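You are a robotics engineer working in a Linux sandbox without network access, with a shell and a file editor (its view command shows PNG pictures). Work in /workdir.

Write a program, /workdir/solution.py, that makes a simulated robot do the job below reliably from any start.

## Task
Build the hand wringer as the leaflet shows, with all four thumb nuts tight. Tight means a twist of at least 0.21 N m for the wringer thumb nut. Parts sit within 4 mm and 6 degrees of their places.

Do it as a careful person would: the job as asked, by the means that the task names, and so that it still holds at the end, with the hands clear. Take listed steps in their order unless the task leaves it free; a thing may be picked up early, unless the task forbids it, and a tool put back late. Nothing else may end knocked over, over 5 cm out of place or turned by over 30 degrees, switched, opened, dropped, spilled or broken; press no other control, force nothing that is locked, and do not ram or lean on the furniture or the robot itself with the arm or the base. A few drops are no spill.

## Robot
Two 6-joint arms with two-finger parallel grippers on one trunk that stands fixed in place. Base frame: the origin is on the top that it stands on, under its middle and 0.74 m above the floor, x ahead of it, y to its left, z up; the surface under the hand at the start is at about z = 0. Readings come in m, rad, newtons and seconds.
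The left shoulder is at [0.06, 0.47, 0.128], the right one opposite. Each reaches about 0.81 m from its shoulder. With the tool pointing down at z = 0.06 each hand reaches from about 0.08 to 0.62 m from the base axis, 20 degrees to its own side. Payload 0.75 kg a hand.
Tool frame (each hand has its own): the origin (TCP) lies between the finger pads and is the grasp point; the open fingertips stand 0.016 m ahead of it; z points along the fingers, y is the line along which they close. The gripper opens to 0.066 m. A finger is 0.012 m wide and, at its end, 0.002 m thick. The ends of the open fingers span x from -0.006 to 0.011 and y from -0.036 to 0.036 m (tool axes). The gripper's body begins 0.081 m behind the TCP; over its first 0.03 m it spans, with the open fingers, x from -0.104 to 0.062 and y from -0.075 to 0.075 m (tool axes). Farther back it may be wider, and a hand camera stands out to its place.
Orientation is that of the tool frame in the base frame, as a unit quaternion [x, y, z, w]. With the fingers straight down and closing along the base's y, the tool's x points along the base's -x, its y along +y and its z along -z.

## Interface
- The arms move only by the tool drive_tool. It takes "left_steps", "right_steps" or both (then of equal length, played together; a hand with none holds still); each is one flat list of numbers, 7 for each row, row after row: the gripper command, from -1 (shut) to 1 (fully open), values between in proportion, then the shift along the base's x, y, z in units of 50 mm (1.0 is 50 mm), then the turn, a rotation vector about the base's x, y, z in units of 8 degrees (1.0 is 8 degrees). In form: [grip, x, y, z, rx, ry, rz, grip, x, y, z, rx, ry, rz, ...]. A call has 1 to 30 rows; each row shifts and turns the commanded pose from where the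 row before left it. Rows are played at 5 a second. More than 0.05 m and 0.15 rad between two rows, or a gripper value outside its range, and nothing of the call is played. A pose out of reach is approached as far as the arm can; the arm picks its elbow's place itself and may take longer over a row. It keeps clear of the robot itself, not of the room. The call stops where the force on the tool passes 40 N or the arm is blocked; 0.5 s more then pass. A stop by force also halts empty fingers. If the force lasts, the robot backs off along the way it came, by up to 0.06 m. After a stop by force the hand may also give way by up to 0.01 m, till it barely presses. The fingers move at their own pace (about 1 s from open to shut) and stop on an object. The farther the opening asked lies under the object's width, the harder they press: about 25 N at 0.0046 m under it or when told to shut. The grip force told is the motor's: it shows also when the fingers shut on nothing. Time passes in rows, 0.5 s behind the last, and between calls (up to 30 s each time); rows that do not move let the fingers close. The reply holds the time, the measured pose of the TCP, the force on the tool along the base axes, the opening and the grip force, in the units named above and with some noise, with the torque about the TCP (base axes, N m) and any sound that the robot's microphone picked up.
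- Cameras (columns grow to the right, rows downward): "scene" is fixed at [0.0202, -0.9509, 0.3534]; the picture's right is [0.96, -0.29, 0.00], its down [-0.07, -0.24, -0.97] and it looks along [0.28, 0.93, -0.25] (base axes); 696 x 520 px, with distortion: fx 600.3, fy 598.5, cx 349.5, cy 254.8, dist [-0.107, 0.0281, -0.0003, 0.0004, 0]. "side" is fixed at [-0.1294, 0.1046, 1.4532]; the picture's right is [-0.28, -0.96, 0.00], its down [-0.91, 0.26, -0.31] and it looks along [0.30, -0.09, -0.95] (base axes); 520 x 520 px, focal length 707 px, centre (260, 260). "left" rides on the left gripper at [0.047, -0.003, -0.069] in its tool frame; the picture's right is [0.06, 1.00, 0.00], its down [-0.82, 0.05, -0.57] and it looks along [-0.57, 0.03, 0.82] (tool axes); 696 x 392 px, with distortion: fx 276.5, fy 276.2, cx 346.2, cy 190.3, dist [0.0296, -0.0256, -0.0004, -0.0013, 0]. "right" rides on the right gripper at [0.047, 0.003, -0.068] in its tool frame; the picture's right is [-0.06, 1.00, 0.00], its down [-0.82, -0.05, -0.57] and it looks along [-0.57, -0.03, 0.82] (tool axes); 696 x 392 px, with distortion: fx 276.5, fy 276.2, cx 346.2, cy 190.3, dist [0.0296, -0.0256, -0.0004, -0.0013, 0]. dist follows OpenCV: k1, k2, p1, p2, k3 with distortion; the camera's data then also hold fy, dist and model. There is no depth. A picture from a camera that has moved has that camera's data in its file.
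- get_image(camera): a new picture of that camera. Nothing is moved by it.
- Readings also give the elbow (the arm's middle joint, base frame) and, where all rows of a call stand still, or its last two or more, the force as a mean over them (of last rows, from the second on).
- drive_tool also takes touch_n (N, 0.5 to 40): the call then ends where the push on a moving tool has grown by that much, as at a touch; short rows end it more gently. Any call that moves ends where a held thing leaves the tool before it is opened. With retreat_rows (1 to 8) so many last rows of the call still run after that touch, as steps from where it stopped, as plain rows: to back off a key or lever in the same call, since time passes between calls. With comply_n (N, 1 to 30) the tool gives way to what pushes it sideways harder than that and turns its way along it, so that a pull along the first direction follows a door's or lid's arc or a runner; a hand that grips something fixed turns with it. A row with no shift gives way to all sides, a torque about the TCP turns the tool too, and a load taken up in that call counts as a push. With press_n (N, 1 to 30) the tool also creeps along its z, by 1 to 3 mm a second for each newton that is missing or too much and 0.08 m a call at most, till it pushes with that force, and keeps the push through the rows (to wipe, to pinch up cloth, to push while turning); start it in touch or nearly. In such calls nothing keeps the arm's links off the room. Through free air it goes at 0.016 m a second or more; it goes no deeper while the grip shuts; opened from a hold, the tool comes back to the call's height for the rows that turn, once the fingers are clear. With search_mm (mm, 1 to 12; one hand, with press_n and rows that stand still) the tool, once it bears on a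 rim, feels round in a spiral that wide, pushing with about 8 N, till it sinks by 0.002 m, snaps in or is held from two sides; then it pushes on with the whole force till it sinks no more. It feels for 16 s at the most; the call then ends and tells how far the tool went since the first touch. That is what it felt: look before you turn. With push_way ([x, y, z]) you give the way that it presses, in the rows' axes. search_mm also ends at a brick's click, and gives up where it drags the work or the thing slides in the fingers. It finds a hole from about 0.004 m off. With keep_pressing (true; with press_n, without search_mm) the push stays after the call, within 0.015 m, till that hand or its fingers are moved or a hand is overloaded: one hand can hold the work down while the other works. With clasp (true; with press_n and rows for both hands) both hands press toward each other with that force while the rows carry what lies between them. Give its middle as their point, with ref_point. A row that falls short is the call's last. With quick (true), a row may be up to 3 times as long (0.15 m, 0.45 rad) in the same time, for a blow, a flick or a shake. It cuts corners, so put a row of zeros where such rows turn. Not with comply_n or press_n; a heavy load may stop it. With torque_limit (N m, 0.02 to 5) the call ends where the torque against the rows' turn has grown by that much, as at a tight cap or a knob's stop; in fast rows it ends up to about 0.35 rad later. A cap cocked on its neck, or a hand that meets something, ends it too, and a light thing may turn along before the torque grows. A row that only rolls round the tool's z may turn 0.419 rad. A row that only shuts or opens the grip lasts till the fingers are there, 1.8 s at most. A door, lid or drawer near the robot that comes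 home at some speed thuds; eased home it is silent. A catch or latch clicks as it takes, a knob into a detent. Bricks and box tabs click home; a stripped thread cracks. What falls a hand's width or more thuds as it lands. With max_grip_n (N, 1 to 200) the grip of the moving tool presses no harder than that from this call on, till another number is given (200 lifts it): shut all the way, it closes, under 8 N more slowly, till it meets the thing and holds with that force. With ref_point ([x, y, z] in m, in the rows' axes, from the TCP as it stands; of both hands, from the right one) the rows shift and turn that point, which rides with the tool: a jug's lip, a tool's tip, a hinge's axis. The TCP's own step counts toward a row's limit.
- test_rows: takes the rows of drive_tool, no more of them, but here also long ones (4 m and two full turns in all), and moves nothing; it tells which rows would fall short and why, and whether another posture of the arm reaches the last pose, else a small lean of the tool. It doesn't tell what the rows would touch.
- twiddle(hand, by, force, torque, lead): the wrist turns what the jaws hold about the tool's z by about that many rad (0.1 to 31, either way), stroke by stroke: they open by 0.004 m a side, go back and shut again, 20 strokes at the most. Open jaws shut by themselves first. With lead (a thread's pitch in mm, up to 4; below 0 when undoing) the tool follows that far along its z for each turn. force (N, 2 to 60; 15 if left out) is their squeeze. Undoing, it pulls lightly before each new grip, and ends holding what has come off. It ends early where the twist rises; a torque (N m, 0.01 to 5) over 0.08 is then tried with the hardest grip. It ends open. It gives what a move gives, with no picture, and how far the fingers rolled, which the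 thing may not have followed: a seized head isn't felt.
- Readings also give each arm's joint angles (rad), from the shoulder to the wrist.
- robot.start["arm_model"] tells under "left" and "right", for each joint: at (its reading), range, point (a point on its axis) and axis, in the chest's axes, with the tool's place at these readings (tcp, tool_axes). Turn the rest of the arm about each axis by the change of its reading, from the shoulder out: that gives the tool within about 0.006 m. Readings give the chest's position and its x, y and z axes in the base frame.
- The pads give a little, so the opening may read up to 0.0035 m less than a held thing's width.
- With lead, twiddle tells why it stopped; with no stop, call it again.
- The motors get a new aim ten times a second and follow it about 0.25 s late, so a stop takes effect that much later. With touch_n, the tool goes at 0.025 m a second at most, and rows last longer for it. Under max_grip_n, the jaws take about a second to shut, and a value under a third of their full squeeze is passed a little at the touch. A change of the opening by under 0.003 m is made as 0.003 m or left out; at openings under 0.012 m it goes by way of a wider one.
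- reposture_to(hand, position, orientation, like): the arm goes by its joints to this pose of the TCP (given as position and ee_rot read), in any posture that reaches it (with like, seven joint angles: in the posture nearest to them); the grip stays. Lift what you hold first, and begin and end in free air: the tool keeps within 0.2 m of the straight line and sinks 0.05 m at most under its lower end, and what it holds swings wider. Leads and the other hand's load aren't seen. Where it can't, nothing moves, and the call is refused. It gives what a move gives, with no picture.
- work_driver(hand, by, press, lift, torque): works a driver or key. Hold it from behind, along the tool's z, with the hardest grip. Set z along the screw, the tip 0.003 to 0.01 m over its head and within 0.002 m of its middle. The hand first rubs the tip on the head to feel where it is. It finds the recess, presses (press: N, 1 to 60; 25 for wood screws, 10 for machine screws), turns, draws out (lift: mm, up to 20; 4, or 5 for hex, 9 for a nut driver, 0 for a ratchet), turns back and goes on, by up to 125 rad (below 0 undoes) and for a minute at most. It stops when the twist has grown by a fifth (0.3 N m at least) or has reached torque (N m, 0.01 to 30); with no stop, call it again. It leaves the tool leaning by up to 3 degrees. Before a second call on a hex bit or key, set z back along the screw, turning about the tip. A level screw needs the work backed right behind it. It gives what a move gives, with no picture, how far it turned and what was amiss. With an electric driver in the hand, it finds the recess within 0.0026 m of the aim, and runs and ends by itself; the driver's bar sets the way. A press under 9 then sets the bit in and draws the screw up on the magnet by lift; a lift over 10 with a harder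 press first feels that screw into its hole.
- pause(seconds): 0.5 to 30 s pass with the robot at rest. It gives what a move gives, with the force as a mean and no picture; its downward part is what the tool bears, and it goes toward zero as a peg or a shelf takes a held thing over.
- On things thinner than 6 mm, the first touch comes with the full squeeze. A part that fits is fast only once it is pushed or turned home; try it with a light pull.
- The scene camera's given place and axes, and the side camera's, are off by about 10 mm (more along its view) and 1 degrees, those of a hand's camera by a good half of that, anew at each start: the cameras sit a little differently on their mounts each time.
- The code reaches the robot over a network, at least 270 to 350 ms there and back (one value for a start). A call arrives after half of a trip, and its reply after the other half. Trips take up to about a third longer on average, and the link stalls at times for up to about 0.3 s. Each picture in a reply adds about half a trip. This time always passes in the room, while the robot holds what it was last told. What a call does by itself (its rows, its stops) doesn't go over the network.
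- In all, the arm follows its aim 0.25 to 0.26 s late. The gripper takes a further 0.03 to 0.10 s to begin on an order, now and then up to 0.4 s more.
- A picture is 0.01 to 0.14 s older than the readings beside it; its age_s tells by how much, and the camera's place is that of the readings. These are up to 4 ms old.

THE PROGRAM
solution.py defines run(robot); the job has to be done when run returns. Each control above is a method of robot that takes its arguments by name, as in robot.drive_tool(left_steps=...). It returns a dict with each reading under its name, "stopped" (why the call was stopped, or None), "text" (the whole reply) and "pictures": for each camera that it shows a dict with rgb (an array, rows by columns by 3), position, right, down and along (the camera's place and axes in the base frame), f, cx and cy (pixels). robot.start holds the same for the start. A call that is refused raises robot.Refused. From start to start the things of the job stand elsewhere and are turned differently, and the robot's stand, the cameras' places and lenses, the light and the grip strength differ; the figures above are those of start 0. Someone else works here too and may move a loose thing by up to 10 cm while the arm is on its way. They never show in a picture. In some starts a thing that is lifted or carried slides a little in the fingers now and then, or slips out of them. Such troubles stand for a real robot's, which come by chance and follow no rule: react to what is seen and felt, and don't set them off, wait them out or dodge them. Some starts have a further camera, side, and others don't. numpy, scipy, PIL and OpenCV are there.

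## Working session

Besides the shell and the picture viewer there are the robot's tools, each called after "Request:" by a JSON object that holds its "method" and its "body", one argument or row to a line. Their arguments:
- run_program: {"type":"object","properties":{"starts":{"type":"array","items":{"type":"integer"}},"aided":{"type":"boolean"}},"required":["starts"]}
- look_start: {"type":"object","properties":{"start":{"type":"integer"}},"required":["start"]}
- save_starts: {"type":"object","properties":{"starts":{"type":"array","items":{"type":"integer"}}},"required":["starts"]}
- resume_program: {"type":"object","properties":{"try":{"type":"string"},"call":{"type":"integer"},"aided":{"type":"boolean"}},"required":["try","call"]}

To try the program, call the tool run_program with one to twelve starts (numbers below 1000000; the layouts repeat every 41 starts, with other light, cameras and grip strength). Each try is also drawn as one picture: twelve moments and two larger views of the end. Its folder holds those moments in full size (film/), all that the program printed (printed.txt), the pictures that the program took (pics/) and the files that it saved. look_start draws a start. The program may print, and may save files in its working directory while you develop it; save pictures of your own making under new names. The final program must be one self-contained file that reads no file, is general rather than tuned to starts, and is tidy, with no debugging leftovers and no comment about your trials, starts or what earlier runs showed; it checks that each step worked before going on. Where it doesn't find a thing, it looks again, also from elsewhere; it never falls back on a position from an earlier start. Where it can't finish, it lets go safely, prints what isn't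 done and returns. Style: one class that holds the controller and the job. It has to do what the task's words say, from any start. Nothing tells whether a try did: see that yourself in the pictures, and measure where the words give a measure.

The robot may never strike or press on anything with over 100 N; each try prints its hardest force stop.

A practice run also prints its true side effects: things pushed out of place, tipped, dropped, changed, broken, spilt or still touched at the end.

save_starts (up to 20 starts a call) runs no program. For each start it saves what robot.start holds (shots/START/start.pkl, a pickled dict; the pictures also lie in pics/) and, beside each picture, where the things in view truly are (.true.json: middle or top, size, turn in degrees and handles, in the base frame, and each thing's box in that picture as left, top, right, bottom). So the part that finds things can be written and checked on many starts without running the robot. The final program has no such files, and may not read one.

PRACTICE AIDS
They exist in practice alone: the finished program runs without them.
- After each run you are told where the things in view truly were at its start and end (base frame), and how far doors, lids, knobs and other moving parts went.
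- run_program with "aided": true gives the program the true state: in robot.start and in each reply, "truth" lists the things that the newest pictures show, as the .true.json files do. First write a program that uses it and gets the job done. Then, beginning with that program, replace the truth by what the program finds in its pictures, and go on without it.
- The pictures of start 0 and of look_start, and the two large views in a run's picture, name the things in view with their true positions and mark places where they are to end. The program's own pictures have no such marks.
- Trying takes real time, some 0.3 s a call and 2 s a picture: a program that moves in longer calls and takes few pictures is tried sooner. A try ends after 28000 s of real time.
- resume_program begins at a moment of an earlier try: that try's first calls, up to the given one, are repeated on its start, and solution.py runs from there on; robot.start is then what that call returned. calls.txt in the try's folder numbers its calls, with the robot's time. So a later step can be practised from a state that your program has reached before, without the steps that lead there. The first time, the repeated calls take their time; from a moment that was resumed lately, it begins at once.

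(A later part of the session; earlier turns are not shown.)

```bash
cd /workdir && sed -n 420,640p src/y_job.py; cat nutx.py
```

```text
        part = self.let_go(arm)
        part.pose = grounded(self.station, part.shape, part.pose)
        self.examine(self.look_closely(part, arm) if part.kind.is_large else self.snap(arm), part, 0.015)

    def base_in(self, view, *covers):
        """The pose of the wringer's base as a view has it, which allows for what is left of that hand's errors."""
        return fit_pose(view, STATION, self.base, firmness(2, 0.25), self.fitted() + list(covers), 5).pose

    def take_aim(self, arm, hover):
        """Holds the part near a pose, where the camera sees past it; the base's pose as it is seen from there."""
        tool, room, bodies = self.tool_for(arm, hover), self.room(), hand_bodies(arm.width, arm.held)
        poses = [pose for pose in sighting_poses(arm, tool, self.base, self.fitted(), hover[:3, 3] - 0.02 * Z)
                 if readings_for(arm, pose)[1] > 0 and clearance(room, bodies, pose) > 8 * MM]
        self.travel(arm, [readings_for(arm, pose)[0] for pose in poses[:3] + [tool]])
        view = self.check_grip(arm)
        return self.base_in(view, *placed_on(self.tool(arm), [arm.held]))

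    def bring(self, arm, poses, pace=NEAR_PACE, trust=0.5):
        self.glide(arm, self.tool_for(arm, poses), pace, trust)

    def line_up(self, arm, place, way):
        """Brings the held part just over its place; gives that place as this hand finds it."""
        target = self.take_aim(arm, shifted(place, way[0])) @ inverse(self.base) @ place
        if readings_for(arm, self.tool_for(arm, shifted(target, np.r_[way, [0 * Z]])))[1].min() < -0.08:
            raise Setback(f'the {arm.held.part.kind.name} has shifted too far in the fingers')
        self.travel_to(arm, self.tool_for(arm, shifted(target, way[0])))
        if arm.held.part.kind.ledge:
            self.bring(arm, shifted(target, way))
        self.settle(arm, self.tool_for(arm, shifted(target, way[-1])), 12 * MM * Z)
        return target

    def seat(self, arm, place, way):
        """Lowers the held part into its place, and starts afresh where it catches or does not sit right."""
        held, part = arm.held, arm.held.part
        for reach in (3.5 * MM, 5 * MM, 6 * MM):
            target = self.line_up(arm, place, way)
            try:
                is_down = self.tip_in(arm, target, reach) if part.kind.ledge else self.slip_on(arm, target, way[-1][2])
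            except Setback as setback:
                self.note(setback)
                is_down = False
            if is_down:
                tool = self.tool(arm)
                self.let_go(arm, way)
                part.pose, part.is_fitted = place, True
                if self.is_in_place(arm, part):
                    return
                part.is_fitted = False
                self.travel_to(arm, shifted(tool, way[0]))
                self.glide(arm, shifted(tool, np.r_[way, [0 * Z]]), 5 * MM, trust=0)
                self.set_opening(arm, 0, max_grip_n=part.kind.squeeze)
                arm.held = held
            self.bring(arm, shifted(target, way[::-1]), 7 * MM)
        self.may_have_shifted = True
        raise Setback(f'the {part.kind.name} does not go into its place')

    def is_in_place(self, arm, part):
        """Looks whether a part that has been let go sits where it belongs."""
        view = self.look_closely(part, arm) if part.kind.is_large else self.snap(arm)
        view.pose = self.base @ inverse(self.base_in(view)) @ view.pose
        covers = [Record(shape=STATION, pose=self.base)] + [each for each in self.fitted() if each is not part]
        fit = fit_pose(view, part.shape, part.pose, firmness((2, 2, 1.5), 1), covers, 5)
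        return fit.share < 0.15 or fit.support > LEAST_SUPPORT + 0.1 and gap_between(fit.pose, part.pose)[0] < 3.8 * MM

    def heights(self, arm, pose):
        """How far the corners of the held part lie above where a pose would have them."""
        held, now = arm.held, self.tool(arm) @ arm.held.pose
        return (carry(now, held.shape.corners) - carry(aligned(held.part.kind, pose, now), held.shape.corners))[:, 2]

    def feel_about(self, arm, pose):
        """Rubs the held part round in a small spiral, so that its bores find the rods."""
        angles = np.arange(1, 25) * np.pi / 4
        spiral = np.c_[np.cos(angles), np.sin(angles), 0 * angles] * np.linspace(1, 3.5, 24)[:, None] * MM
        self.follow(arm, readings_for(arm, shifted(self.tool_for(arm, pose), np.r_[spiral, [0 * Z]]))[0], trust=0)

    def tip_in(self, arm, target, reach):
        """Gets a part between the pedestals: one end first, which is slid home against its side, then the other."""
        def ways(side):
            steps = [(1, 7, 3), (1, 0, 3), (-1, -0.5, 3), (-0.85, -5, 0), (0, -7, 0)]
            return self.tool_for(arm, np.array([nudged(target, np.r_[0, side * y * reach, ledge + z * MM, np.radians(side * slant), 0, 0])
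                                                for y, z, slant in steps]))

        room, bodies, ledge = self.room(), hand_bodies(arm.width), arm.held.part.kind.ledge
        self.glide(arm, max(ways(1), ways(-1), key=lambda tools: min(clearance(room, bodies, each) for each in tools)), 2 * MM, trust=0)
        for level in np.linspace(ledge - 7 * MM, -1.5 * MM, int(ledge / 0.03) + 2)[1:]:
            self.bring(arm, shifted(target, level * Z), 5 * MM, trust=0)
            self.check_grip(arm)
            if self.heights(arm, shifted(target, max(level, 0) * Z)).max() > 5.5 * MM + ledge / 12:
                return False
        return True

    def slip_on(self, arm, target, height):
        """Lowers the held part over the rods; tells whether they have entered its bores."""
        entered = shifted(target, (height - 13 * MM) * Z)
        self.bring(arm, entered, TOUCH_PACE, trust=0)
        if self.heights(arm, entered).mean() > 3 * MM:
            self.feel_about(arm, entered)
        self.check_grip(arm)
        if self.heights(arm, entered).max() > 5.5 * MM:
            return False
        for level in np.linspace(height - 13 * MM, -1.5 * MM, int(height / 0.025) + 2)[1:]:
            stage = shifted(target, level * Z)
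            self.bring(arm, stage, 5 * MM, trust=0)
            if self.heights(arm, stage).mean() > 4.5 * MM:
                self.feel_about(arm, stage)
            if self.heights(arm, stage).mean() > 9 * MM:
                return False
        return True

    def transfer(self, parts, goals):
        """Moves one of some parts toward a goal; tells whether it is then in its place."""
        plan = self.choose(parts, goals)
        if plan.cost == np.inf:
            raise OutOfReach(f'no hand can get at a {parts[0].kind.name}')
        self.pick(plan)
        return self.deliver(plan.arm, goals)

    def move_aside(self, part):
        self.transfer([part], Replay(islice(self.goals_for(part.kind, part.kind.places[-1]), 1, None)))

    def make_room_for(self, part):
        """Looks again at a part that no hand can get at, and moves a neighbour away if that is what it takes."""
        if self.examine(self.look_closely(part), part, 0.02) and self.picking_cost(part) == np.inf:
            others = [each for each in self.parts if not each.is_fitted and each is not part]
            for each in sorted(others, key=lambda each: gap_between(each.pose, part.pose)[0] - radius_of(each.shape))[:4]:
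                if self.picking_cost(each) < np.inf:
                    return self.move_aside(each)

    def picking_cost(self, part, *extra):
        return min(picking_cost(arm, self.room(*extra), part) for arm in self.arms)

    def clear_the_wheel(self):
        """Moves away those parts that no hand could get at once the drive roller's wheel hangs over them."""
        wheel = Record(shape=DRIVE_ROLLER.shape, pose=self.base @ DRIVE_ROLLER.places[0])
        for _ in range(6):
            self.attempt(self.survey, LEAFLET_ORDER)
            near = [part for part in self.parts if gap_between(part.pose, shifted(wheel.pose, -0.13 * Y))[0] < 0.13]
            shut_in = [part for part in near if not part.is_fitted and self.picking_cost(part, wheel) > 1.8]
            if not shut_in:
                return
            self.attempt(self.move_aside, shut_in[0])

    def install(self, kind, place):
        """Gets a part of this kind into a place, by way of the mat where one move will not do."""
        def step():
            self.survey([kind])
            if not self.loose(kind):
                raise Setback(f'there is no {kind.name} to be seen')
            try:
                return self.transfer(self.loose(kind), Replay(self.goals_for(kind, place)))
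            except OutOfReach:
                self.make_room_for(self.loose(kind)[0])

        if not any(self.attempt(step) for _ in range(12)):
            raise Setback(f'the {kind.name} could not be fitted')

    def attempt(self, action, *arguments):
        """Does something; after a setback the hands are freed and it gives None."""
        try:
            self.recover()
            return action(*arguments)
        except Setback as setback:
            self.note(setback)

    def note(self, setback):
        print(setback)

    def recover(self):
        """Frees the hands after a setback: what one still holds is put back, and what it has lost is looked for afresh."""
        for arm in self.arms:
            if arm.held:
                self.set_opening(arm, 0)
                if arm.width < 1 * MM:
                    self.forget(self.let_go(arm))
                    continue
                pose = shifted(arm.held.taken_at, 2 * MM * Z)
                if gap_between(self.tool(arm), pose)[0] > LIFT:
                    self.travel_to(arm, shifted(pose, LIFT * Z))
                self.glide(arm, pose, 5 * MM, trust=0)
                self.leave(arm)
        if self.may_have_shifted and self.base is not None:
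            self.may_have_shifted = False
            self.locate_base()

    # ------------------------------------------------------------ the thumb nuts

    def reach_for(self, nut, level):
        """Brings open fingers round a nut as if it were at a level; gives the arm and the joint angles of its stroke."""
        arm = self.arms[int(nut.pose[1, 3] < self.base[1, 3])]
        tools = turning_stroke(arm, make_room(self.things(nut), self.station), frame((*nut.pose[:2, 3], MAT_TOP + level * MM)))
        self.make_way_for(arm)
        arm.opening = NUT_OPENING
        self.travel_to(arm, shifted(tools[len(tools) // 2], LIFT * Z))
        tools = self.base_in(self.snap(arm)) @ inverse(self.base) @ tools
        self.follow(arm, readings_for(arm, shifted(tools[len(tools) // 2::-1], LIFT * Z))[0])
        self.settle(arm, shifted(tools[0], 22 * MM * Z), 12 * MM * Z, 1 * MM)
        self.glide(arm, tools[0], 4 * MM, trust=0)
        return arm, readings_for(arm, tools)[0]

    def wind(self, arm, stroke, squeeze, torque, pace=1):
        """Turns a nut through one stroke and goes back with open fingers; tells why it was stopped, if it was."""
        self.set_opening(arm, 0, max_grip_n=squeeze)
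        try:
            if not 24 * MM < arm.width < 30 * MM:
                return 'the fingers did not close on the thumb nut as they should'
            self.follow(arm, np.concatenate([np.linspace(a, b, pace + 1)[1:] for a, b in zip(stroke, stroke[1:])]),
                        trust=0, torque_limit=torque)
        except Stopped as stop:
            arm.command = arm.read
            self.follow(arm, [stroke[np.linalg.norm(stroke - arm.joints, axis=1).argmin()]], trust=0)
            return str(stop)
        self.set_opening(arm, NUT_OPENING)
        self.follow(arm, stroke[::-1])

    def unhand(self, arm):
        self.set_opening(arm, NUT_OPENING)
        self.glide(arm, shifted(self.tool(arm), LIFT * Z))
from dev import *
def resume(robot,run,n,call,cls):
    w,A,v=world_at(run,n); w.__class__=cls; w.robot=robot; w.calls=call; w.n=1000
    for a in w.arms:
        if a.held: a.held.part.is_fitted=True
        a.held=None
    w.read(robot.start)
    for a in w.arms: a.opening=a.width if a.width<.06 else FULL_OPENING; a.drag=np.zeros(6); a.command=w.command_for(a,a.joints); a.is_unsure=True
    return w
class NutX(Dev):
    def nt(self,arm,nut,tag):
        v=self.snap(arm); T=[t for t in v.truth or [] if NAME.get(t['name']) is NUT]
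        Y_=[t for t in v.truth or [] if NAME.get(t['name']) is YOKE]
        if T:
            t=min(T,key=lambda t:np.linalg.norm(np.array(t['centre'])-nut.pose[:3,3])); self.nz=t['centre'][2]
            log('  NT',tag,'v%d'%v.n,mm(t['centre']),{k:t[k] for k in t if k not in('centre','name','box','size')},[(mm(y['centre']),y.get('turn'),y.get('tilt')) for y in Y_] or 'array([]')
    def tw(self,arm,stroke,tag):
        a=(heading(linkage(arm,stroke[0]).tool[:3,1])-heading(arm.read[:3,1])+20)%360-20
        r=self.last; ax=getattr(self,'axis',arm.read[:3,3]); F=np.array(r[arm.hand+'_force']); T=np.array(r[arm.hand+'_torque'])+np.cross(self.tool(arm)[:3,3]-ax,F)
        self.tz=T[2]
        log('  TW',tag,'ang %.1f twist %.3f'%(a,-T[2]),np.array(r[arm.hand+'_torque']),F,'w%.1f f%.1f'%(arm.width*1e3,r[arm.hand+'_finger_force']))
    def follow(self,arm,path,trust=.5,**o):
        try: super().follow(arm,path,trust,**o)
        except Stopped:
            if 'torque_limit' in o: self.tw(arm,self.stroke,'end True')
            raise
        if 'torque_limit' in o: self.tw(arm,self.stroke,'end False')
    def reach_for(self,nut,level):
        arm,self.stroke=super().reach_for(nut,level); self.axis=nut.pose[:3,3]
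        log('  stroke',len(self.stroke),'lean %.0f'%angle_between(true_tool(arm,self.stroke[0])[:3,2],-Z)); self.nt(arm,nut,'start'); return arm,self.stroke
    def probe(self,arm,stroke,nut,limit,reps=2):
        for rep in range(reps):
            self.set_opening(arm,0,max_grip_n=200); self.tw(arm,stroke,'P shut')
            path=np.concatenate([np.linspace(a,b,3)[1:] for a,b in zip(stroke,stroke[1:])])[:16]
            try:
                for k in range(len(path)):
                    self.follow(arm,[path[k]]*3,trust=0); self.tw(arm,stroke,'P%.1f'%np.degrees((k+1)*STROKE_STEP/2))
                    if k%4==3: self.nt(arm,nut,'P')
                    if self.tz>limit: break
            except Stopped: arm.command=arm.read; self.follow(arm,[path[k]],trust=0); return
            self.nt(arm,nut,'Pend')
            if self.tz>limit: return
            self.set_opening(arm,NUT_OPENING); self.follow(arm,stroke[np.linalg.norm(stroke-arm.joints,axis=1).argmin()::-1])
    def work(self,nut,mode):
        log('NUT',mode,mm(nut.pose[:3,3]))
        arm,stroke=self.reach_for(nut,163.5)
        for k in range(round(25/(STROKE_STEP*(len(stroke)-1)))):
            if self.wind(arm,stroke,12,.2): self.unhand(arm); self.reach_for(nut,163.5)
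        self.unhand(arm); arm,stroke=self.reach_for(nut,NUT_TIGHT); left=3
        for k in range(40):
            r=self.wind(arm,stroke,200,mode[0],mode[1]); self.nt(arm,nut,'T%d'%k)
            left-=self.nz<.1635
            if r: self.unhand(arm); arm,stroke=self.reach_for(nut,NUT_TIGHT)
            if r and self.nz<.1645 or left<0: break
        self.probe(arm,stroke,nut,mode[2]); self.unhand(arm); self.may_have_shifted=False
```

```bash
cd /workdir && cat src/h_parts.py src/j_plan.py
```

```text
# ---------------------------------------------------------------- the wringer and its parts (mm)
# The station's frame lies on the mat under the middle of the wringer's base: x to the rear, y along the rollers.

ROD_X, ROD_Y, ROD_TOP = 28.0, 98.4, 166.4
ROD_PLACES = [(x, y) for y in (ROD_Y, -ROD_Y) for x in (ROD_X, -ROD_X)]
PLATE_TOP, PEDESTAL_TOP = 14.6, 55.8
NUT_LOOSE, NUT_TIGHT = 162.0, 154.3
CRADLE_SEAT = 36 * MM
PAD = np.array([3, 0, 9]) * MM
FULL_OPENING = 66 * MM


def bearing_block(y, bottom, top, lower_notch, upper_notch):
    return [(-40, -5.8, y - 10, y + 10, bottom, top), (5.8, 40, y - 10, y + 10, bottom, top),
            (-5.8, 5.8, y - 10, y + 10, bottom + lower_notch, top - upper_notch)]


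def bores(places, levels, radius=4.6):
    return [((x, y, level), radius) for x, y in places for level in levels]


STATION = make_shape(
    [(-60, 60, -121.3, 121.3, 0, PLATE_TOP), (-63.8, -60, -50.2, 50.2, 5.5, PLATE_TOP),
     (-47.3, -44.9, -59.8, 59.8, PLATE_TOP, 17.2), (44.9, 47.3, -59.8, 59.8, PLATE_TOP, 17.2),
     *bearing_block(ROD_Y, PLATE_TOP, PEDESTAL_TOP, 0, 5.6), *bearing_block(-ROD_Y, PLATE_TOP, PEDESTAL_TOP, 0, 5.6)],
    [((x, y, (PEDESTAL_TOP + 165) / 2), 2, 3.9, 165 - PEDESTAL_TOP) for x, y in ROD_PLACES],
    rings=bores(ROD_PLACES, [145.3], 3.9) + bores(ROD_PLACES, [ROD_TOP], 2.95), spacing=5)
MAT = make_shape([(-235, 100, -430, 430, -9, 0)], spacing=10)
FIXTURES = make_shape([(x - 17, x + 17, y - 7, y + 7, 0, 44) for x in (-180, -100) for y in (194, 386)],
                      [((-100, -200 - 55 * k, 4), 2, 4, 8) for k in range(4)], spacing=4)
LEAFLET = make_shape([(0, 5, -215, 215, 0, 310)], spacing=30)
LEAFLET_POSE = frame((0.105, 0, -MAT_TOP), turn(Y * np.radians(29.5)))
ROBOT_FEET = make_shape([], [((0, 0, 250), 2, 60, 500), ((60, 470, 70), 2, 90, 140), ((60, -470, 70), 2, 90, 140)], spacing=30)
WALLS = make_shape([(0, 700, 660, 665, 0, 500), (0, 700, -665, -660, 0, 500), (700, 705, -660, 660, 0, 500)], spacing=50)
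UNSEEN_CLUTTER = make_shape([(150, 700, -600, 600, 185, 195), (580, 590, -600, 600, 195, 330)], spacing=50)

FINGER = [(-3, 11.5, 0, 4, 10, 16), (-6, 12.5, 0, 7.5, 3, 10), (-9, 14, 0, 12, -7, 3), (-14, 17, 1, 18, -20, -7),
          (-21, 22, 3, 23, -36, -20), (-27, 27, 4, 27, -79, -36)]
PALM = make_shape([(-23, 23, -76, 76, -102, -79), (23, 64, -14, 14, -102, -80), (40, 64, -14, 14, -80, -66),
                   (-104, -60, -22, 22, -135, -104), (-112, -23, -22, 22, -150, -114), (-35, 35, -35, 35, -220, -102)], spacing=50)
FOREARM = make_shape([], [((0, 0, -140), 2, 40, 340)], spacing=50)


@cache
def fingers_at(width_mm):
    return make_shape([(x0, x1, *sorted((side * (y0 + width_mm / 2), side * (y1 + width_mm / 2))), z0, z1)
                       for x0, x1, y0, y1, z0, z1 in FINGER for side in (-1, 1)], spacing=50)


def spins(axis, count, flip=None):
    """Turns about an axis in equal steps; with flip, each also after a half turn about that second axis."""
    turns = [turn(axis * 2 * np.pi * k / count) for k in range(count)]
    return frame(axes=np.array(turns + ([] if flip is None else [each @ turn(flip * np.pi) for each in turns])))


def grasps_about(closing, approach, width, points, pitches, shallower=(0,), cost=0.0):
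    """Grasps across a width: pads on one of the points (or short of it), the approach pitched about the closing line."""
    found = []
    for point, pitch, short, side in product(np.array(points, float), pitches, shallower, (1, -1)):
        z = turn(closing * np.radians(pitch)) @ approach
        axes = np.c_[np.cross(side * closing, z), side * closing, z]
        found.append(Record(pose=frame((point - short * z) * MM - axes @ PAD, axes), width=width * MM,
                            cost=cost + 0.1 * short + np.linalg.norm(point - points[0]) / 40))
    return found


def distinct(rotations, symmetries):
    """Those rotations of a part that differ by more than one of its symmetries."""
    kept = []
    for each in rotations:
        if not kept or np.einsum('aij,bij->ab', np.array(kept), each @ symmetries[:, :3, :3]).max() < 2.97:
            kept.append(each)
    return np.array(kept)


def make_kind(name, shape, colour, symmetries, grasps, places, way_in, squeeze=200, rests=(Z,), leans=(), mass=0.03,
              mark=None, usual=None, ledge=0):
    """A kind of part. Its rests and leans are directions in it that may point up; its way in leads to its places."""
    def turned(ups, step):
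        return distinct([yawed(yaw) @ (swing(up, Z) if up @ Z > -0.9 else turn(X * np.pi))
                         for up in ups for yaw in range(0, 360, step)], symmetries)

    return Record(name=name, shape=shape, colour=colour, symmetries=symmetries, grasps=grasps, squeeze=squeeze, mass=mass,
                  places=frame(np.array(places) * MM), way_in=np.array(way_in) * MM, rests=turned(rests, 30),
                  attitudes=turned(rests + leans, 15 if radius_of(shape) > 0.03 else 30), mark=mark, usual=usual,
                  rest_ups=np.concatenate([symmetries[:, :3, :3] @ up for up in rests]),
                  is_large=radius_of(shape) > 0.06, ledge=ledge * MM,
                  spin=unit(rotvec_of(symmetries[1])) if len(symmetries) > 4 else None)


def over_rods(bottom):
    return [(0, 0, ROD_TOP - bottom + 18), (0, 0, ROD_TOP - bottom + 6)]


NEAR_UPRIGHT = (0, 7.5, -7.5, 15, -15, 22.5, -22.5, 30, -30, 37.5, -37.5, 45, -45)
ALL_ROUND = NEAR_UPRIGHT + tuple(range(60, 301, 15))
ROLLER = [((0, 0, 0), 1, 19.9, 138.6), ((0, 0, 0), 1, 9, 174)]
WHEEL = ((0, -132, 0), 1, 28.5, 12)
BLOCK_BORES = [(-ROD_X, 0), (ROD_X, 0)]

PAN = make_kind(
    'drip pan',
    make_shape([(-41.6, 41.6, -85.1, 85.1, -8.5, -7), (-41.6, -40.2, -85.1, 85.1, -7, 6.9), (40.2, 41.6, -85.1, 85.1, -7, 6.9),
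                (-40.2, 40.2, -85.1, -83.7, -7, 6.9), (-40.2, 40.2, 83.7, 85.1, -7, 6.9)],
               [((x, 0, 6.9), 1, 1.6, 168) for x in (-40.9, 40.9)] + [((0, y, 6.9), 0, 1.6, 81) for y in (-84.4, 84.4)], spacing=4),
    'white', spins(Z, 2), grasps_about(X, -Z, 3, [(41, y, 4.5) for y in (0, 8, -8, 16, -16, 24, -24)], np.arange(-24, 25, 4)),
    [(0, 0, PLATE_TOP + 8.5)], [(-105, 0, 58), (0, 0, 58), (0, 0, 51)], ledge=PEDESTAL_TOP - PLATE_TOP)
DRIVE_ROLLER = make_kind(
    'drive roller', make_shape([], ROLLER + [((0, -10, 0), 1, 5, 244), WHEEL], spacing=4),
    'cream and red', spins(Y, 24), grasps_about(X, -Z, 40, [(0, -26, -2)], NEAR_UPRIGHT),
    [(0, 0, 55.2)], [(0, 0, 132), (0, 0, 17)], ledge=7.5, mark=(make_shape([], [WHEEL]), 'red'), usual=(-0.1, 0.29, 0.04))
TALL_BLOCK = make_kind(
    'tall bearing block', make_shape(bearing_block(0, -20.3, 20.3, 5.5, 5.5), [], bores(BLOCK_BORES, (-20.3, 20.3))),
    'tan', spins(Z, 2, X),
    grasps_about(Y, -Z, 20, [(0, 0, 0), (14, 0, 0), (-14, 0, 0)], NEAR_UPRIGHT + (60, -60, 75, -75, 90), (4, 8, 12))
    + grasps_about(Z, -Y, 41, [(15, 0, 0), (-15, 0, 0)], NEAR_UPRIGHT + (60, -60, 75, -75, 90), (0, 4), 0.5),
    [(0, y, 76.3) for y in (ROD_Y, -ROD_Y)], over_rods(PEDESTAL_TOP), rests=(Z, X, Y))
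PRESSURE_ROLLER = make_kind(
    'pressure roller', make_shape([], ROLLER + [((0, 0, 0), 1, 5, 224)], spacing=4),
    'cream', spins(Y, 24, Z), grasps_about(X, -Z, 40, [(0, 0, -2)], NEAR_UPRIGHT),
    [(0, 0, 96.3)], [(0, 0, 91), (0, 0, 17)], ledge=7.5, usual=(-0.18, 0.29, 0.04))
SHORT_BLOCK = make_kind(
    'short bearing block', make_shape(bearing_block(0, -9.8, 9.8, 5.4, 0), [], bores(BLOCK_BORES, (-9.8, 9.8))),
    'brown', spins(Z, 2),
    grasps_about(Y, -Z, 20, [(0, 0, 0), (14, 0, 0), (-14, 0, 0)], ALL_ROUND, (1, 4, 7))
    + grasps_about(Z, -Y, 20, [(15, 0, 0), (-15, 0, 0)], range(0, 360, 15), (1, 4), 0.5),
    [(0, y, 106.8) for y in (ROD_Y, -ROD_Y)], over_rods(96.8), rests=(Z, X, Y, -Z))
BUFFER = make_kind(
    'rubber buffer', make_shape([], [((0, 0, 0), 2, 8.9, 17.6), ((0, 0, 0), 2, 4.6, 19.6)], bores([(0, 0)], (-9.8, 9.8)), spacing=2),
    'red', spins(Z, 24, X), grasps_about(Y, -Z, 18, [(0, 0, 0)], NEAR_UPRIGHT + (60, -60, 75, -75, 90), (1, 3, 5)),
    [(x, y, 126.8) for x, y in ROD_PLACES], over_rods(116.8), squeeze=5.0, rests=(Z, X), leans=(unit(X + 1.5 * Z),))
YOKE = make_kind(
    'yoke', make_shape([(-40, 40, 85.6, 111, -9.7, -0.3), (-40, 40, -111, -85.6, -9.7, -0.3), (-14.8, 14.8, -85.6, 85.6, -9.2, 9.2)], [],
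                       bores(ROD_PLACES, (-9.7, -0.3)), spacing=4),
    'green', spins(Z, 2), grasps_about(X, -Z, 30, [(0, 0, 0), (0, 12, 0), (0, -12, 0)], NEAR_UPRIGHT, (1, 4)),
    [(0, 0, 146.8)], over_rods(136.8))
NUT = make_kind(
    'thumb nut', make_shape([], [((0, 0, 2), 2, 13.5, 11), ((0, 0, -5.5), 2, 8, 4)],
                            bores([(0, 0)], (-7.5, 7.5), 4.25), spacing=2),
    'brass', spins(Z, 24), grasps_about(Y, -Z, 27.5, [(0, 0, 2)], ALL_ROUND, (0, 2, 4)),
    [(x, y, NUT_LOOSE) for x, y in ROD_PLACES], over_rods(NUT_LOOSE - 7.5), rests=(Z, X, -Z),
    leans=(unit(X + 2 * Z), unit(X + 0.8 * Z)))
LEAFLET_ORDER = (PAN, DRIVE_ROLLER, TALL_BLOCK, PRESSURE_ROLLER, SHORT_BLOCK, BUFFER, YOKE, NUT)


# ---------------------------------------------------------------- choosing grasps and places to look from

PICK_BACK, PLACE_BACK, LIFT = 50 * MM, 30 * MM, 35 * MM
PICK_GAP, PLACE_GAP = 6 * MM, 3.5 * MM
NUT_OPENING, NUT_GRIP_DEPTH, STROKE_STEP = 35 * MM, 7.5, 0.135
RELAY_SPOTS = [(x, y, 0) for x in (-0.19, -0.15, -0.11) for y in np.arange(-0.3, 0.16, 0.03)]


def posture_costs(arm, room, tools, width, way, back, lean):
    """How awkward tool poses are, along with the way to them and back from them; infinite where out of reach."""
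    costs = np.full(len(tools), np.inf)
    index = np.flatnonzero(tools[:, 2, 2] < -np.cos(np.radians(lean)))
    tips = np.array([(x * MM, side * (width / 2 + 4 * MM), 16 * MM) for x in (-3, 11.5) for side in (-1, 1)])
    index = index[height_over_ground(room, tips @ tools[index, :3, :3].swapaxes(1, 2) + tools[index, None, :3, 3]).min(1) > MM]
    joints, spare = readings_for(arm, tools[index])
    index, joints, spare = index[spare > 0], joints[spare > 0], spare[spare > 0]
    tools = tools[index]
    for each in [backed_off(tools, back)] + [shifted(tools, offset) for offset in way]:
        other, other_spare = readings_for(arm, each)
        spare = np.where(abs(other - joints).max(-1, initial=0) < 1.5, np.minimum(spare, other_spare), -1)
    looking_down = -tools[:, 2, :3] @ arm.mount[:3, 2]
    costs[index] = np.where(spare > 0, 2.5 * (1 + tools[:, 2, 2]) + 1.0 * (1 - looking_down)
                            + 14 * np.maximum(0.3 - spare, 0) ** 2 + 0.02 * joints[:, 5] ** 2, np.inf)
    return costs


def crowding(room, tool, width, way, back):
    """How tight it gets for the hand at a pose, on its way there and on its way back; infinite where it would touch."""
    corners = [tool] + [shifted(tool, offset) for offset in way[::-1]]
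    path = [tool[None], line_between(tool, backed_off(tool, back), 16 * MM)]
    path, cost = np.concatenate(path + [line_between(a, b, 28 * MM) for a, b in zip(corners, corners[1:])]), 0
    for body, weight, enough in zip(hand_bodies(width), (1.2, 3.0), (5 * MM, 11 * MM)):
        least = enough
        for each in path:
            least = min(least, clearance(room, [body], each))
            if least < 1.2 * MM:
                return np.inf
        cost += weight * (1 - least / enough) ** 2
    return cost


def cheapest(estimates, cost_of, tries):
    """The least cost and its index, where no cost is under its estimate; options with good estimates are tried first."""
    best = (np.inf, 0)
    for index in np.argsort(estimates)[:tries]:
        if estimates[index] + 0.1 >= best[0]:
            break
        best = min(best, (cost_of(index), index))
    return best


def make_goal(poses, way, costs=0.0, lean=61, is_source=False, is_final=False):
    """Poses that a part may be taken from or put in, with the way to them and how far the tool may lean there."""
    return Record(poses=poses, way=way, costs=costs, lean=lean, is_final=is_final, approaches={},
                  back=PICK_BACK if is_source else PLACE_BACK, gap=PICK_GAP if is_source else PLACE_GAP)


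def make_approach(arm, room, goal, grasps):
    """The ways to bring the hand to a goal: estimates by grasp and pose, and the best free one for a grasp."""
    tools = goal.poses @ np.array([each.pose for each in grasps])[:, None]
    narrowest = min(each.width for each in grasps) + 2 * goal.gap
    costs = posture_costs(arm, room, tools.reshape(-1, 4, 4), narrowest, goal.way, goal.back, goal.lean)
    costs = costs.reshape(tools.shape[:2]) + goal.costs

    @cache
    def best_with(g):
        width = grasps[g].width + 2 * goal.gap
        return cheapest(costs[g], lambda k: costs[g, k] + crowding(room, tools[g, k], width, goal.way, goal.back), 16)

    return Record(costs=costs, best_with=best_with)


def approach_to(arm, room, goal, kind):
    if arm.hand not in goal.approaches:
        goal.approaches[arm.hand] = make_approach(arm, room, goal, kind.grasps)
    return goal.approaches[arm.hand]


def plan_transfer(arm, room, part, goal):
    """The best grasp for one hand to take a part to a goal; its cost is infinite if there is none."""
    kind = part.kind
    source = make_goal(part.pose @ kind.symmetries, [LIFT * Z], is_source=True)
    pick, place = approach_to(arm, room, source, kind), approach_to(arm, room, goal, kind)
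    own = np.array([each.cost for each in kind.grasps])

    def cost_of(g):
        picking = pick.best_with(g)[0]
        return picking if picking == np.inf else own[g] + picking + place.best_with(g)[0]

    cost, g = cheapest(own + pick.costs.min(1) + place.costs.min(1), cost_of, 120)
    grasp = kind.symmetries[pick.best_with(g)[1]] @ kind.grasps[g].pose if cost < np.inf else None
    return Record(cost=cost, arm=arm, part=part, grasp=grasp, width=kind.grasps[g].width)


def picking_cost(arm, room, part):
    source = make_goal(part.pose @ part.kind.symmetries, [LIFT * Z], is_source=True)
    pick = approach_to(arm, room, source, part.kind)
    return cheapest(pick.costs.min(1), lambda g: pick.best_with(g)[0], 120)[0]


def relay_goal(arms, room, kind, station, onward):
    """Poses on the mat from which one of the hands can take a part on to a goal, with what that will cost."""
    spots = carry(station, RELAY_SPOTS)
    low = room.points[room.points[:, 2] < 0.12, :2]
    free = np.array([np.linalg.norm(low - spot[:2], axis=1).min() for spot in spots]) - radius_of(kind.shape)
    appeal, chosen = np.minimum(free, 0.04) - 0.08 * abs(spots[:, 1]), []
    for _ in range(5):
        chosen.append(np.argmax(np.where(free > 8 * MM, appeal, -9)))
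        appeal -= 0.03 * np.exp(-np.sum((spots - spots[chosen[-1]]) ** 2, axis=1) / 0.06 ** 2)
    poses = np.array([grounded(station, kind.shape, frame(spots[k], axes)) for k in chosen for axes in kind.rests])
    variants = (poses[:, None] @ kind.symmetries).reshape(-1, 4, 4)
    costs = np.full(len(poses), np.inf)
    for arm in arms:
        place = approach_to(arm, room, onward, kind)
        placing = place.costs.min(1) + [each.cost for each in kind.grasps]
        useful = [g for g in np.argsort(placing)[:150] if placing[g] < np.inf]
        if onward.is_final:
            useful = list(islice((g for g in useful if place.best_with(g)[0] < np.inf), 40))
            placing[useful] = [place.best_with(g)[0] + kind.grasps[g].cost for g in useful]
        if useful:
            pick = make_approach(arm, room, make_goal(variants, [LIFT * Z], is_source=True), [kind.grasps[g] for g in useful])
            costs = np.minimum(costs, (pick.costs + placing[useful, None]).min(0).reshape(len(poses), -1).min(1))
    costs += np.repeat(np.where(free[chosen] > 8 * MM, 10 * np.maximum(0.04 - free[chosen], 0), np.inf), len(kind.rests))
    costs = np.repeat(costs, len(kind.symmetries))
    return make_goal(variants[costs < np.inf], [25 * MM * Z], costs[costs < np.inf])


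LOOKING_AXES = np.array([turn(np.radians(tilt) * yawed(azimuth) @ X) @ yawed(roll) @ np.diag([-1.0, 1, -1])
                         for tilt in (0, 15, 30, 45, 58) for azimuth in range(0, 360 if tilt else 1, 22)
                         for roll in range(0, 360, 30)])


def viewpoints(arm, points, distance, direction):
    """Joint angles from which the hand's camera sees the points past the fingers, the best along the direction first."""
    rays = LOOKING_AXES @ unit(30 * MM * Z - arm.mount[:3, 3])
    middle = (points.min(0) + points.max(0)) / 2
    tools = frame(middle - distance * rays - LOOKING_AXES @ arm.mount[:3, 3], LOOKING_AXES)
    joints, spare = readings_for(arm, tools)
    on_tool = (points - tools[:, None, :3, 3]) @ LOOKING_AXES
    hidden = 1 - falls_on(arm.window.usable, project(arm.window, on_tool.reshape(-1, 3))).reshape(len(tools), -1).mean(1)
    costs = (12 * np.sum((rays - unit(direction)) ** 2, axis=1) + 5 * hidden + 12 * np.maximum(0.3 - spare, 0) ** 2
             + 0.3 * np.linalg.norm(joints - arm.joints, axis=1))
    return [joints[k] for k in np.argsort(costs) if spare[k] > 0]


def blur_of(view, shape, pose, covers, focus, belief):
    """How unsure (m) a fit in this view leaves the level position of a shape at a focus."""
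    edges = visible_edges(view, shape, pose, covers)
    slopes = edge_slopes(view, edges, pose, focus)
    return np.sqrt(np.trace(np.linalg.inv(slopes.T * edges.weights * 0.1 @ slopes + belief)[:2, :2]))


def sighting_poses(arm, tool, station, things, focus):
    """Poses near that of a laden tool, first those from which the camera sees most of the station near a focus."""
    view, scored = Record(**{**vars(arm.window), 'pose': arm.mount}), []
    mask_fingers(view, frame(), arm.width)
    for x, y, z in product((-0.015, 0, 0.015, 0.03), (-0.05, -0.025, 0, 0.025, 0.05), (0, 0.02)):
        offset = x * unit(tool[:3, 0] * (1, 1, 0)) + y * unit(tool[:3, 1] * (1, 1, 0)) + z * Z
        view.pose = shifted(tool, offset) @ arm.mount
        covers = [*placed_on(shifted(tool, offset), [arm.held]), *things]
        scored.append((blur_of(view, STATION, station, covers, focus, firmness(2, 0.6)) + 0.004 * np.linalg.norm(offset),
                       tuple(offset)))
    return [shifted(tool, np.array(offset)) for _, offset in sorted(scored)]


def turning_stroke(arm, room, nut, leans=(0, 12, -12, 24, -24, 36, -36, 48, -48)):
    """Tool poses that go clockwise round a tight nut's axis, as far as the arm and the yoke's bar allow."""
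    best, (fingers, palm) = (-np.inf, None), hand_bodies(NUT_OPENING)
    for lean in np.radians(leans):
        axes = turn(Y * lean) @ np.diag([-1.0, 1, -1])
        depth = (NUT_GRIP_DEPTH - 5.2 * abs(np.sin(lean))) / np.cos(lean)
        grasp = frame((2 * Z - axes @ (4, 0, 16 - depth)) * MM, axes)
        tools = nut @ frame(axes=spun(2, -STROKE_STEP * np.arange(80))) @ grasp
        joints, spare = readings_for(arm, tools)
        spare, run = np.minimum(spare, readings_for(arm, shifted(tools, LIFT * Z))[1] + 0.1), []
        for index, tool in enumerate(tools):
            if (spare[index] < 0.12 or clearance(room, [palm], tool) < 10 * MM
                    or clearance(room, [fingers], shifted(tool, 3 * MM * Z)) < 3 * MM):
                run = []
                continue
            run = run[-27:] + [index] if run and abs(joints[index] - joints[index - 1]).max() < 0.4 else [index]
            merit = np.log(len(run)) - 0.6 * abs(lean) + min(spare[run].min(), 0.3)
            best = max(best, (merit, tools[run]), key=lambda each: each[0])
    return best[1]


def patch_around(centre, half):
    return np.array([np.add(centre, (x, y, 0)) for x, y in product(np.linspace(-half, half, 5), repeat=2)])
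```

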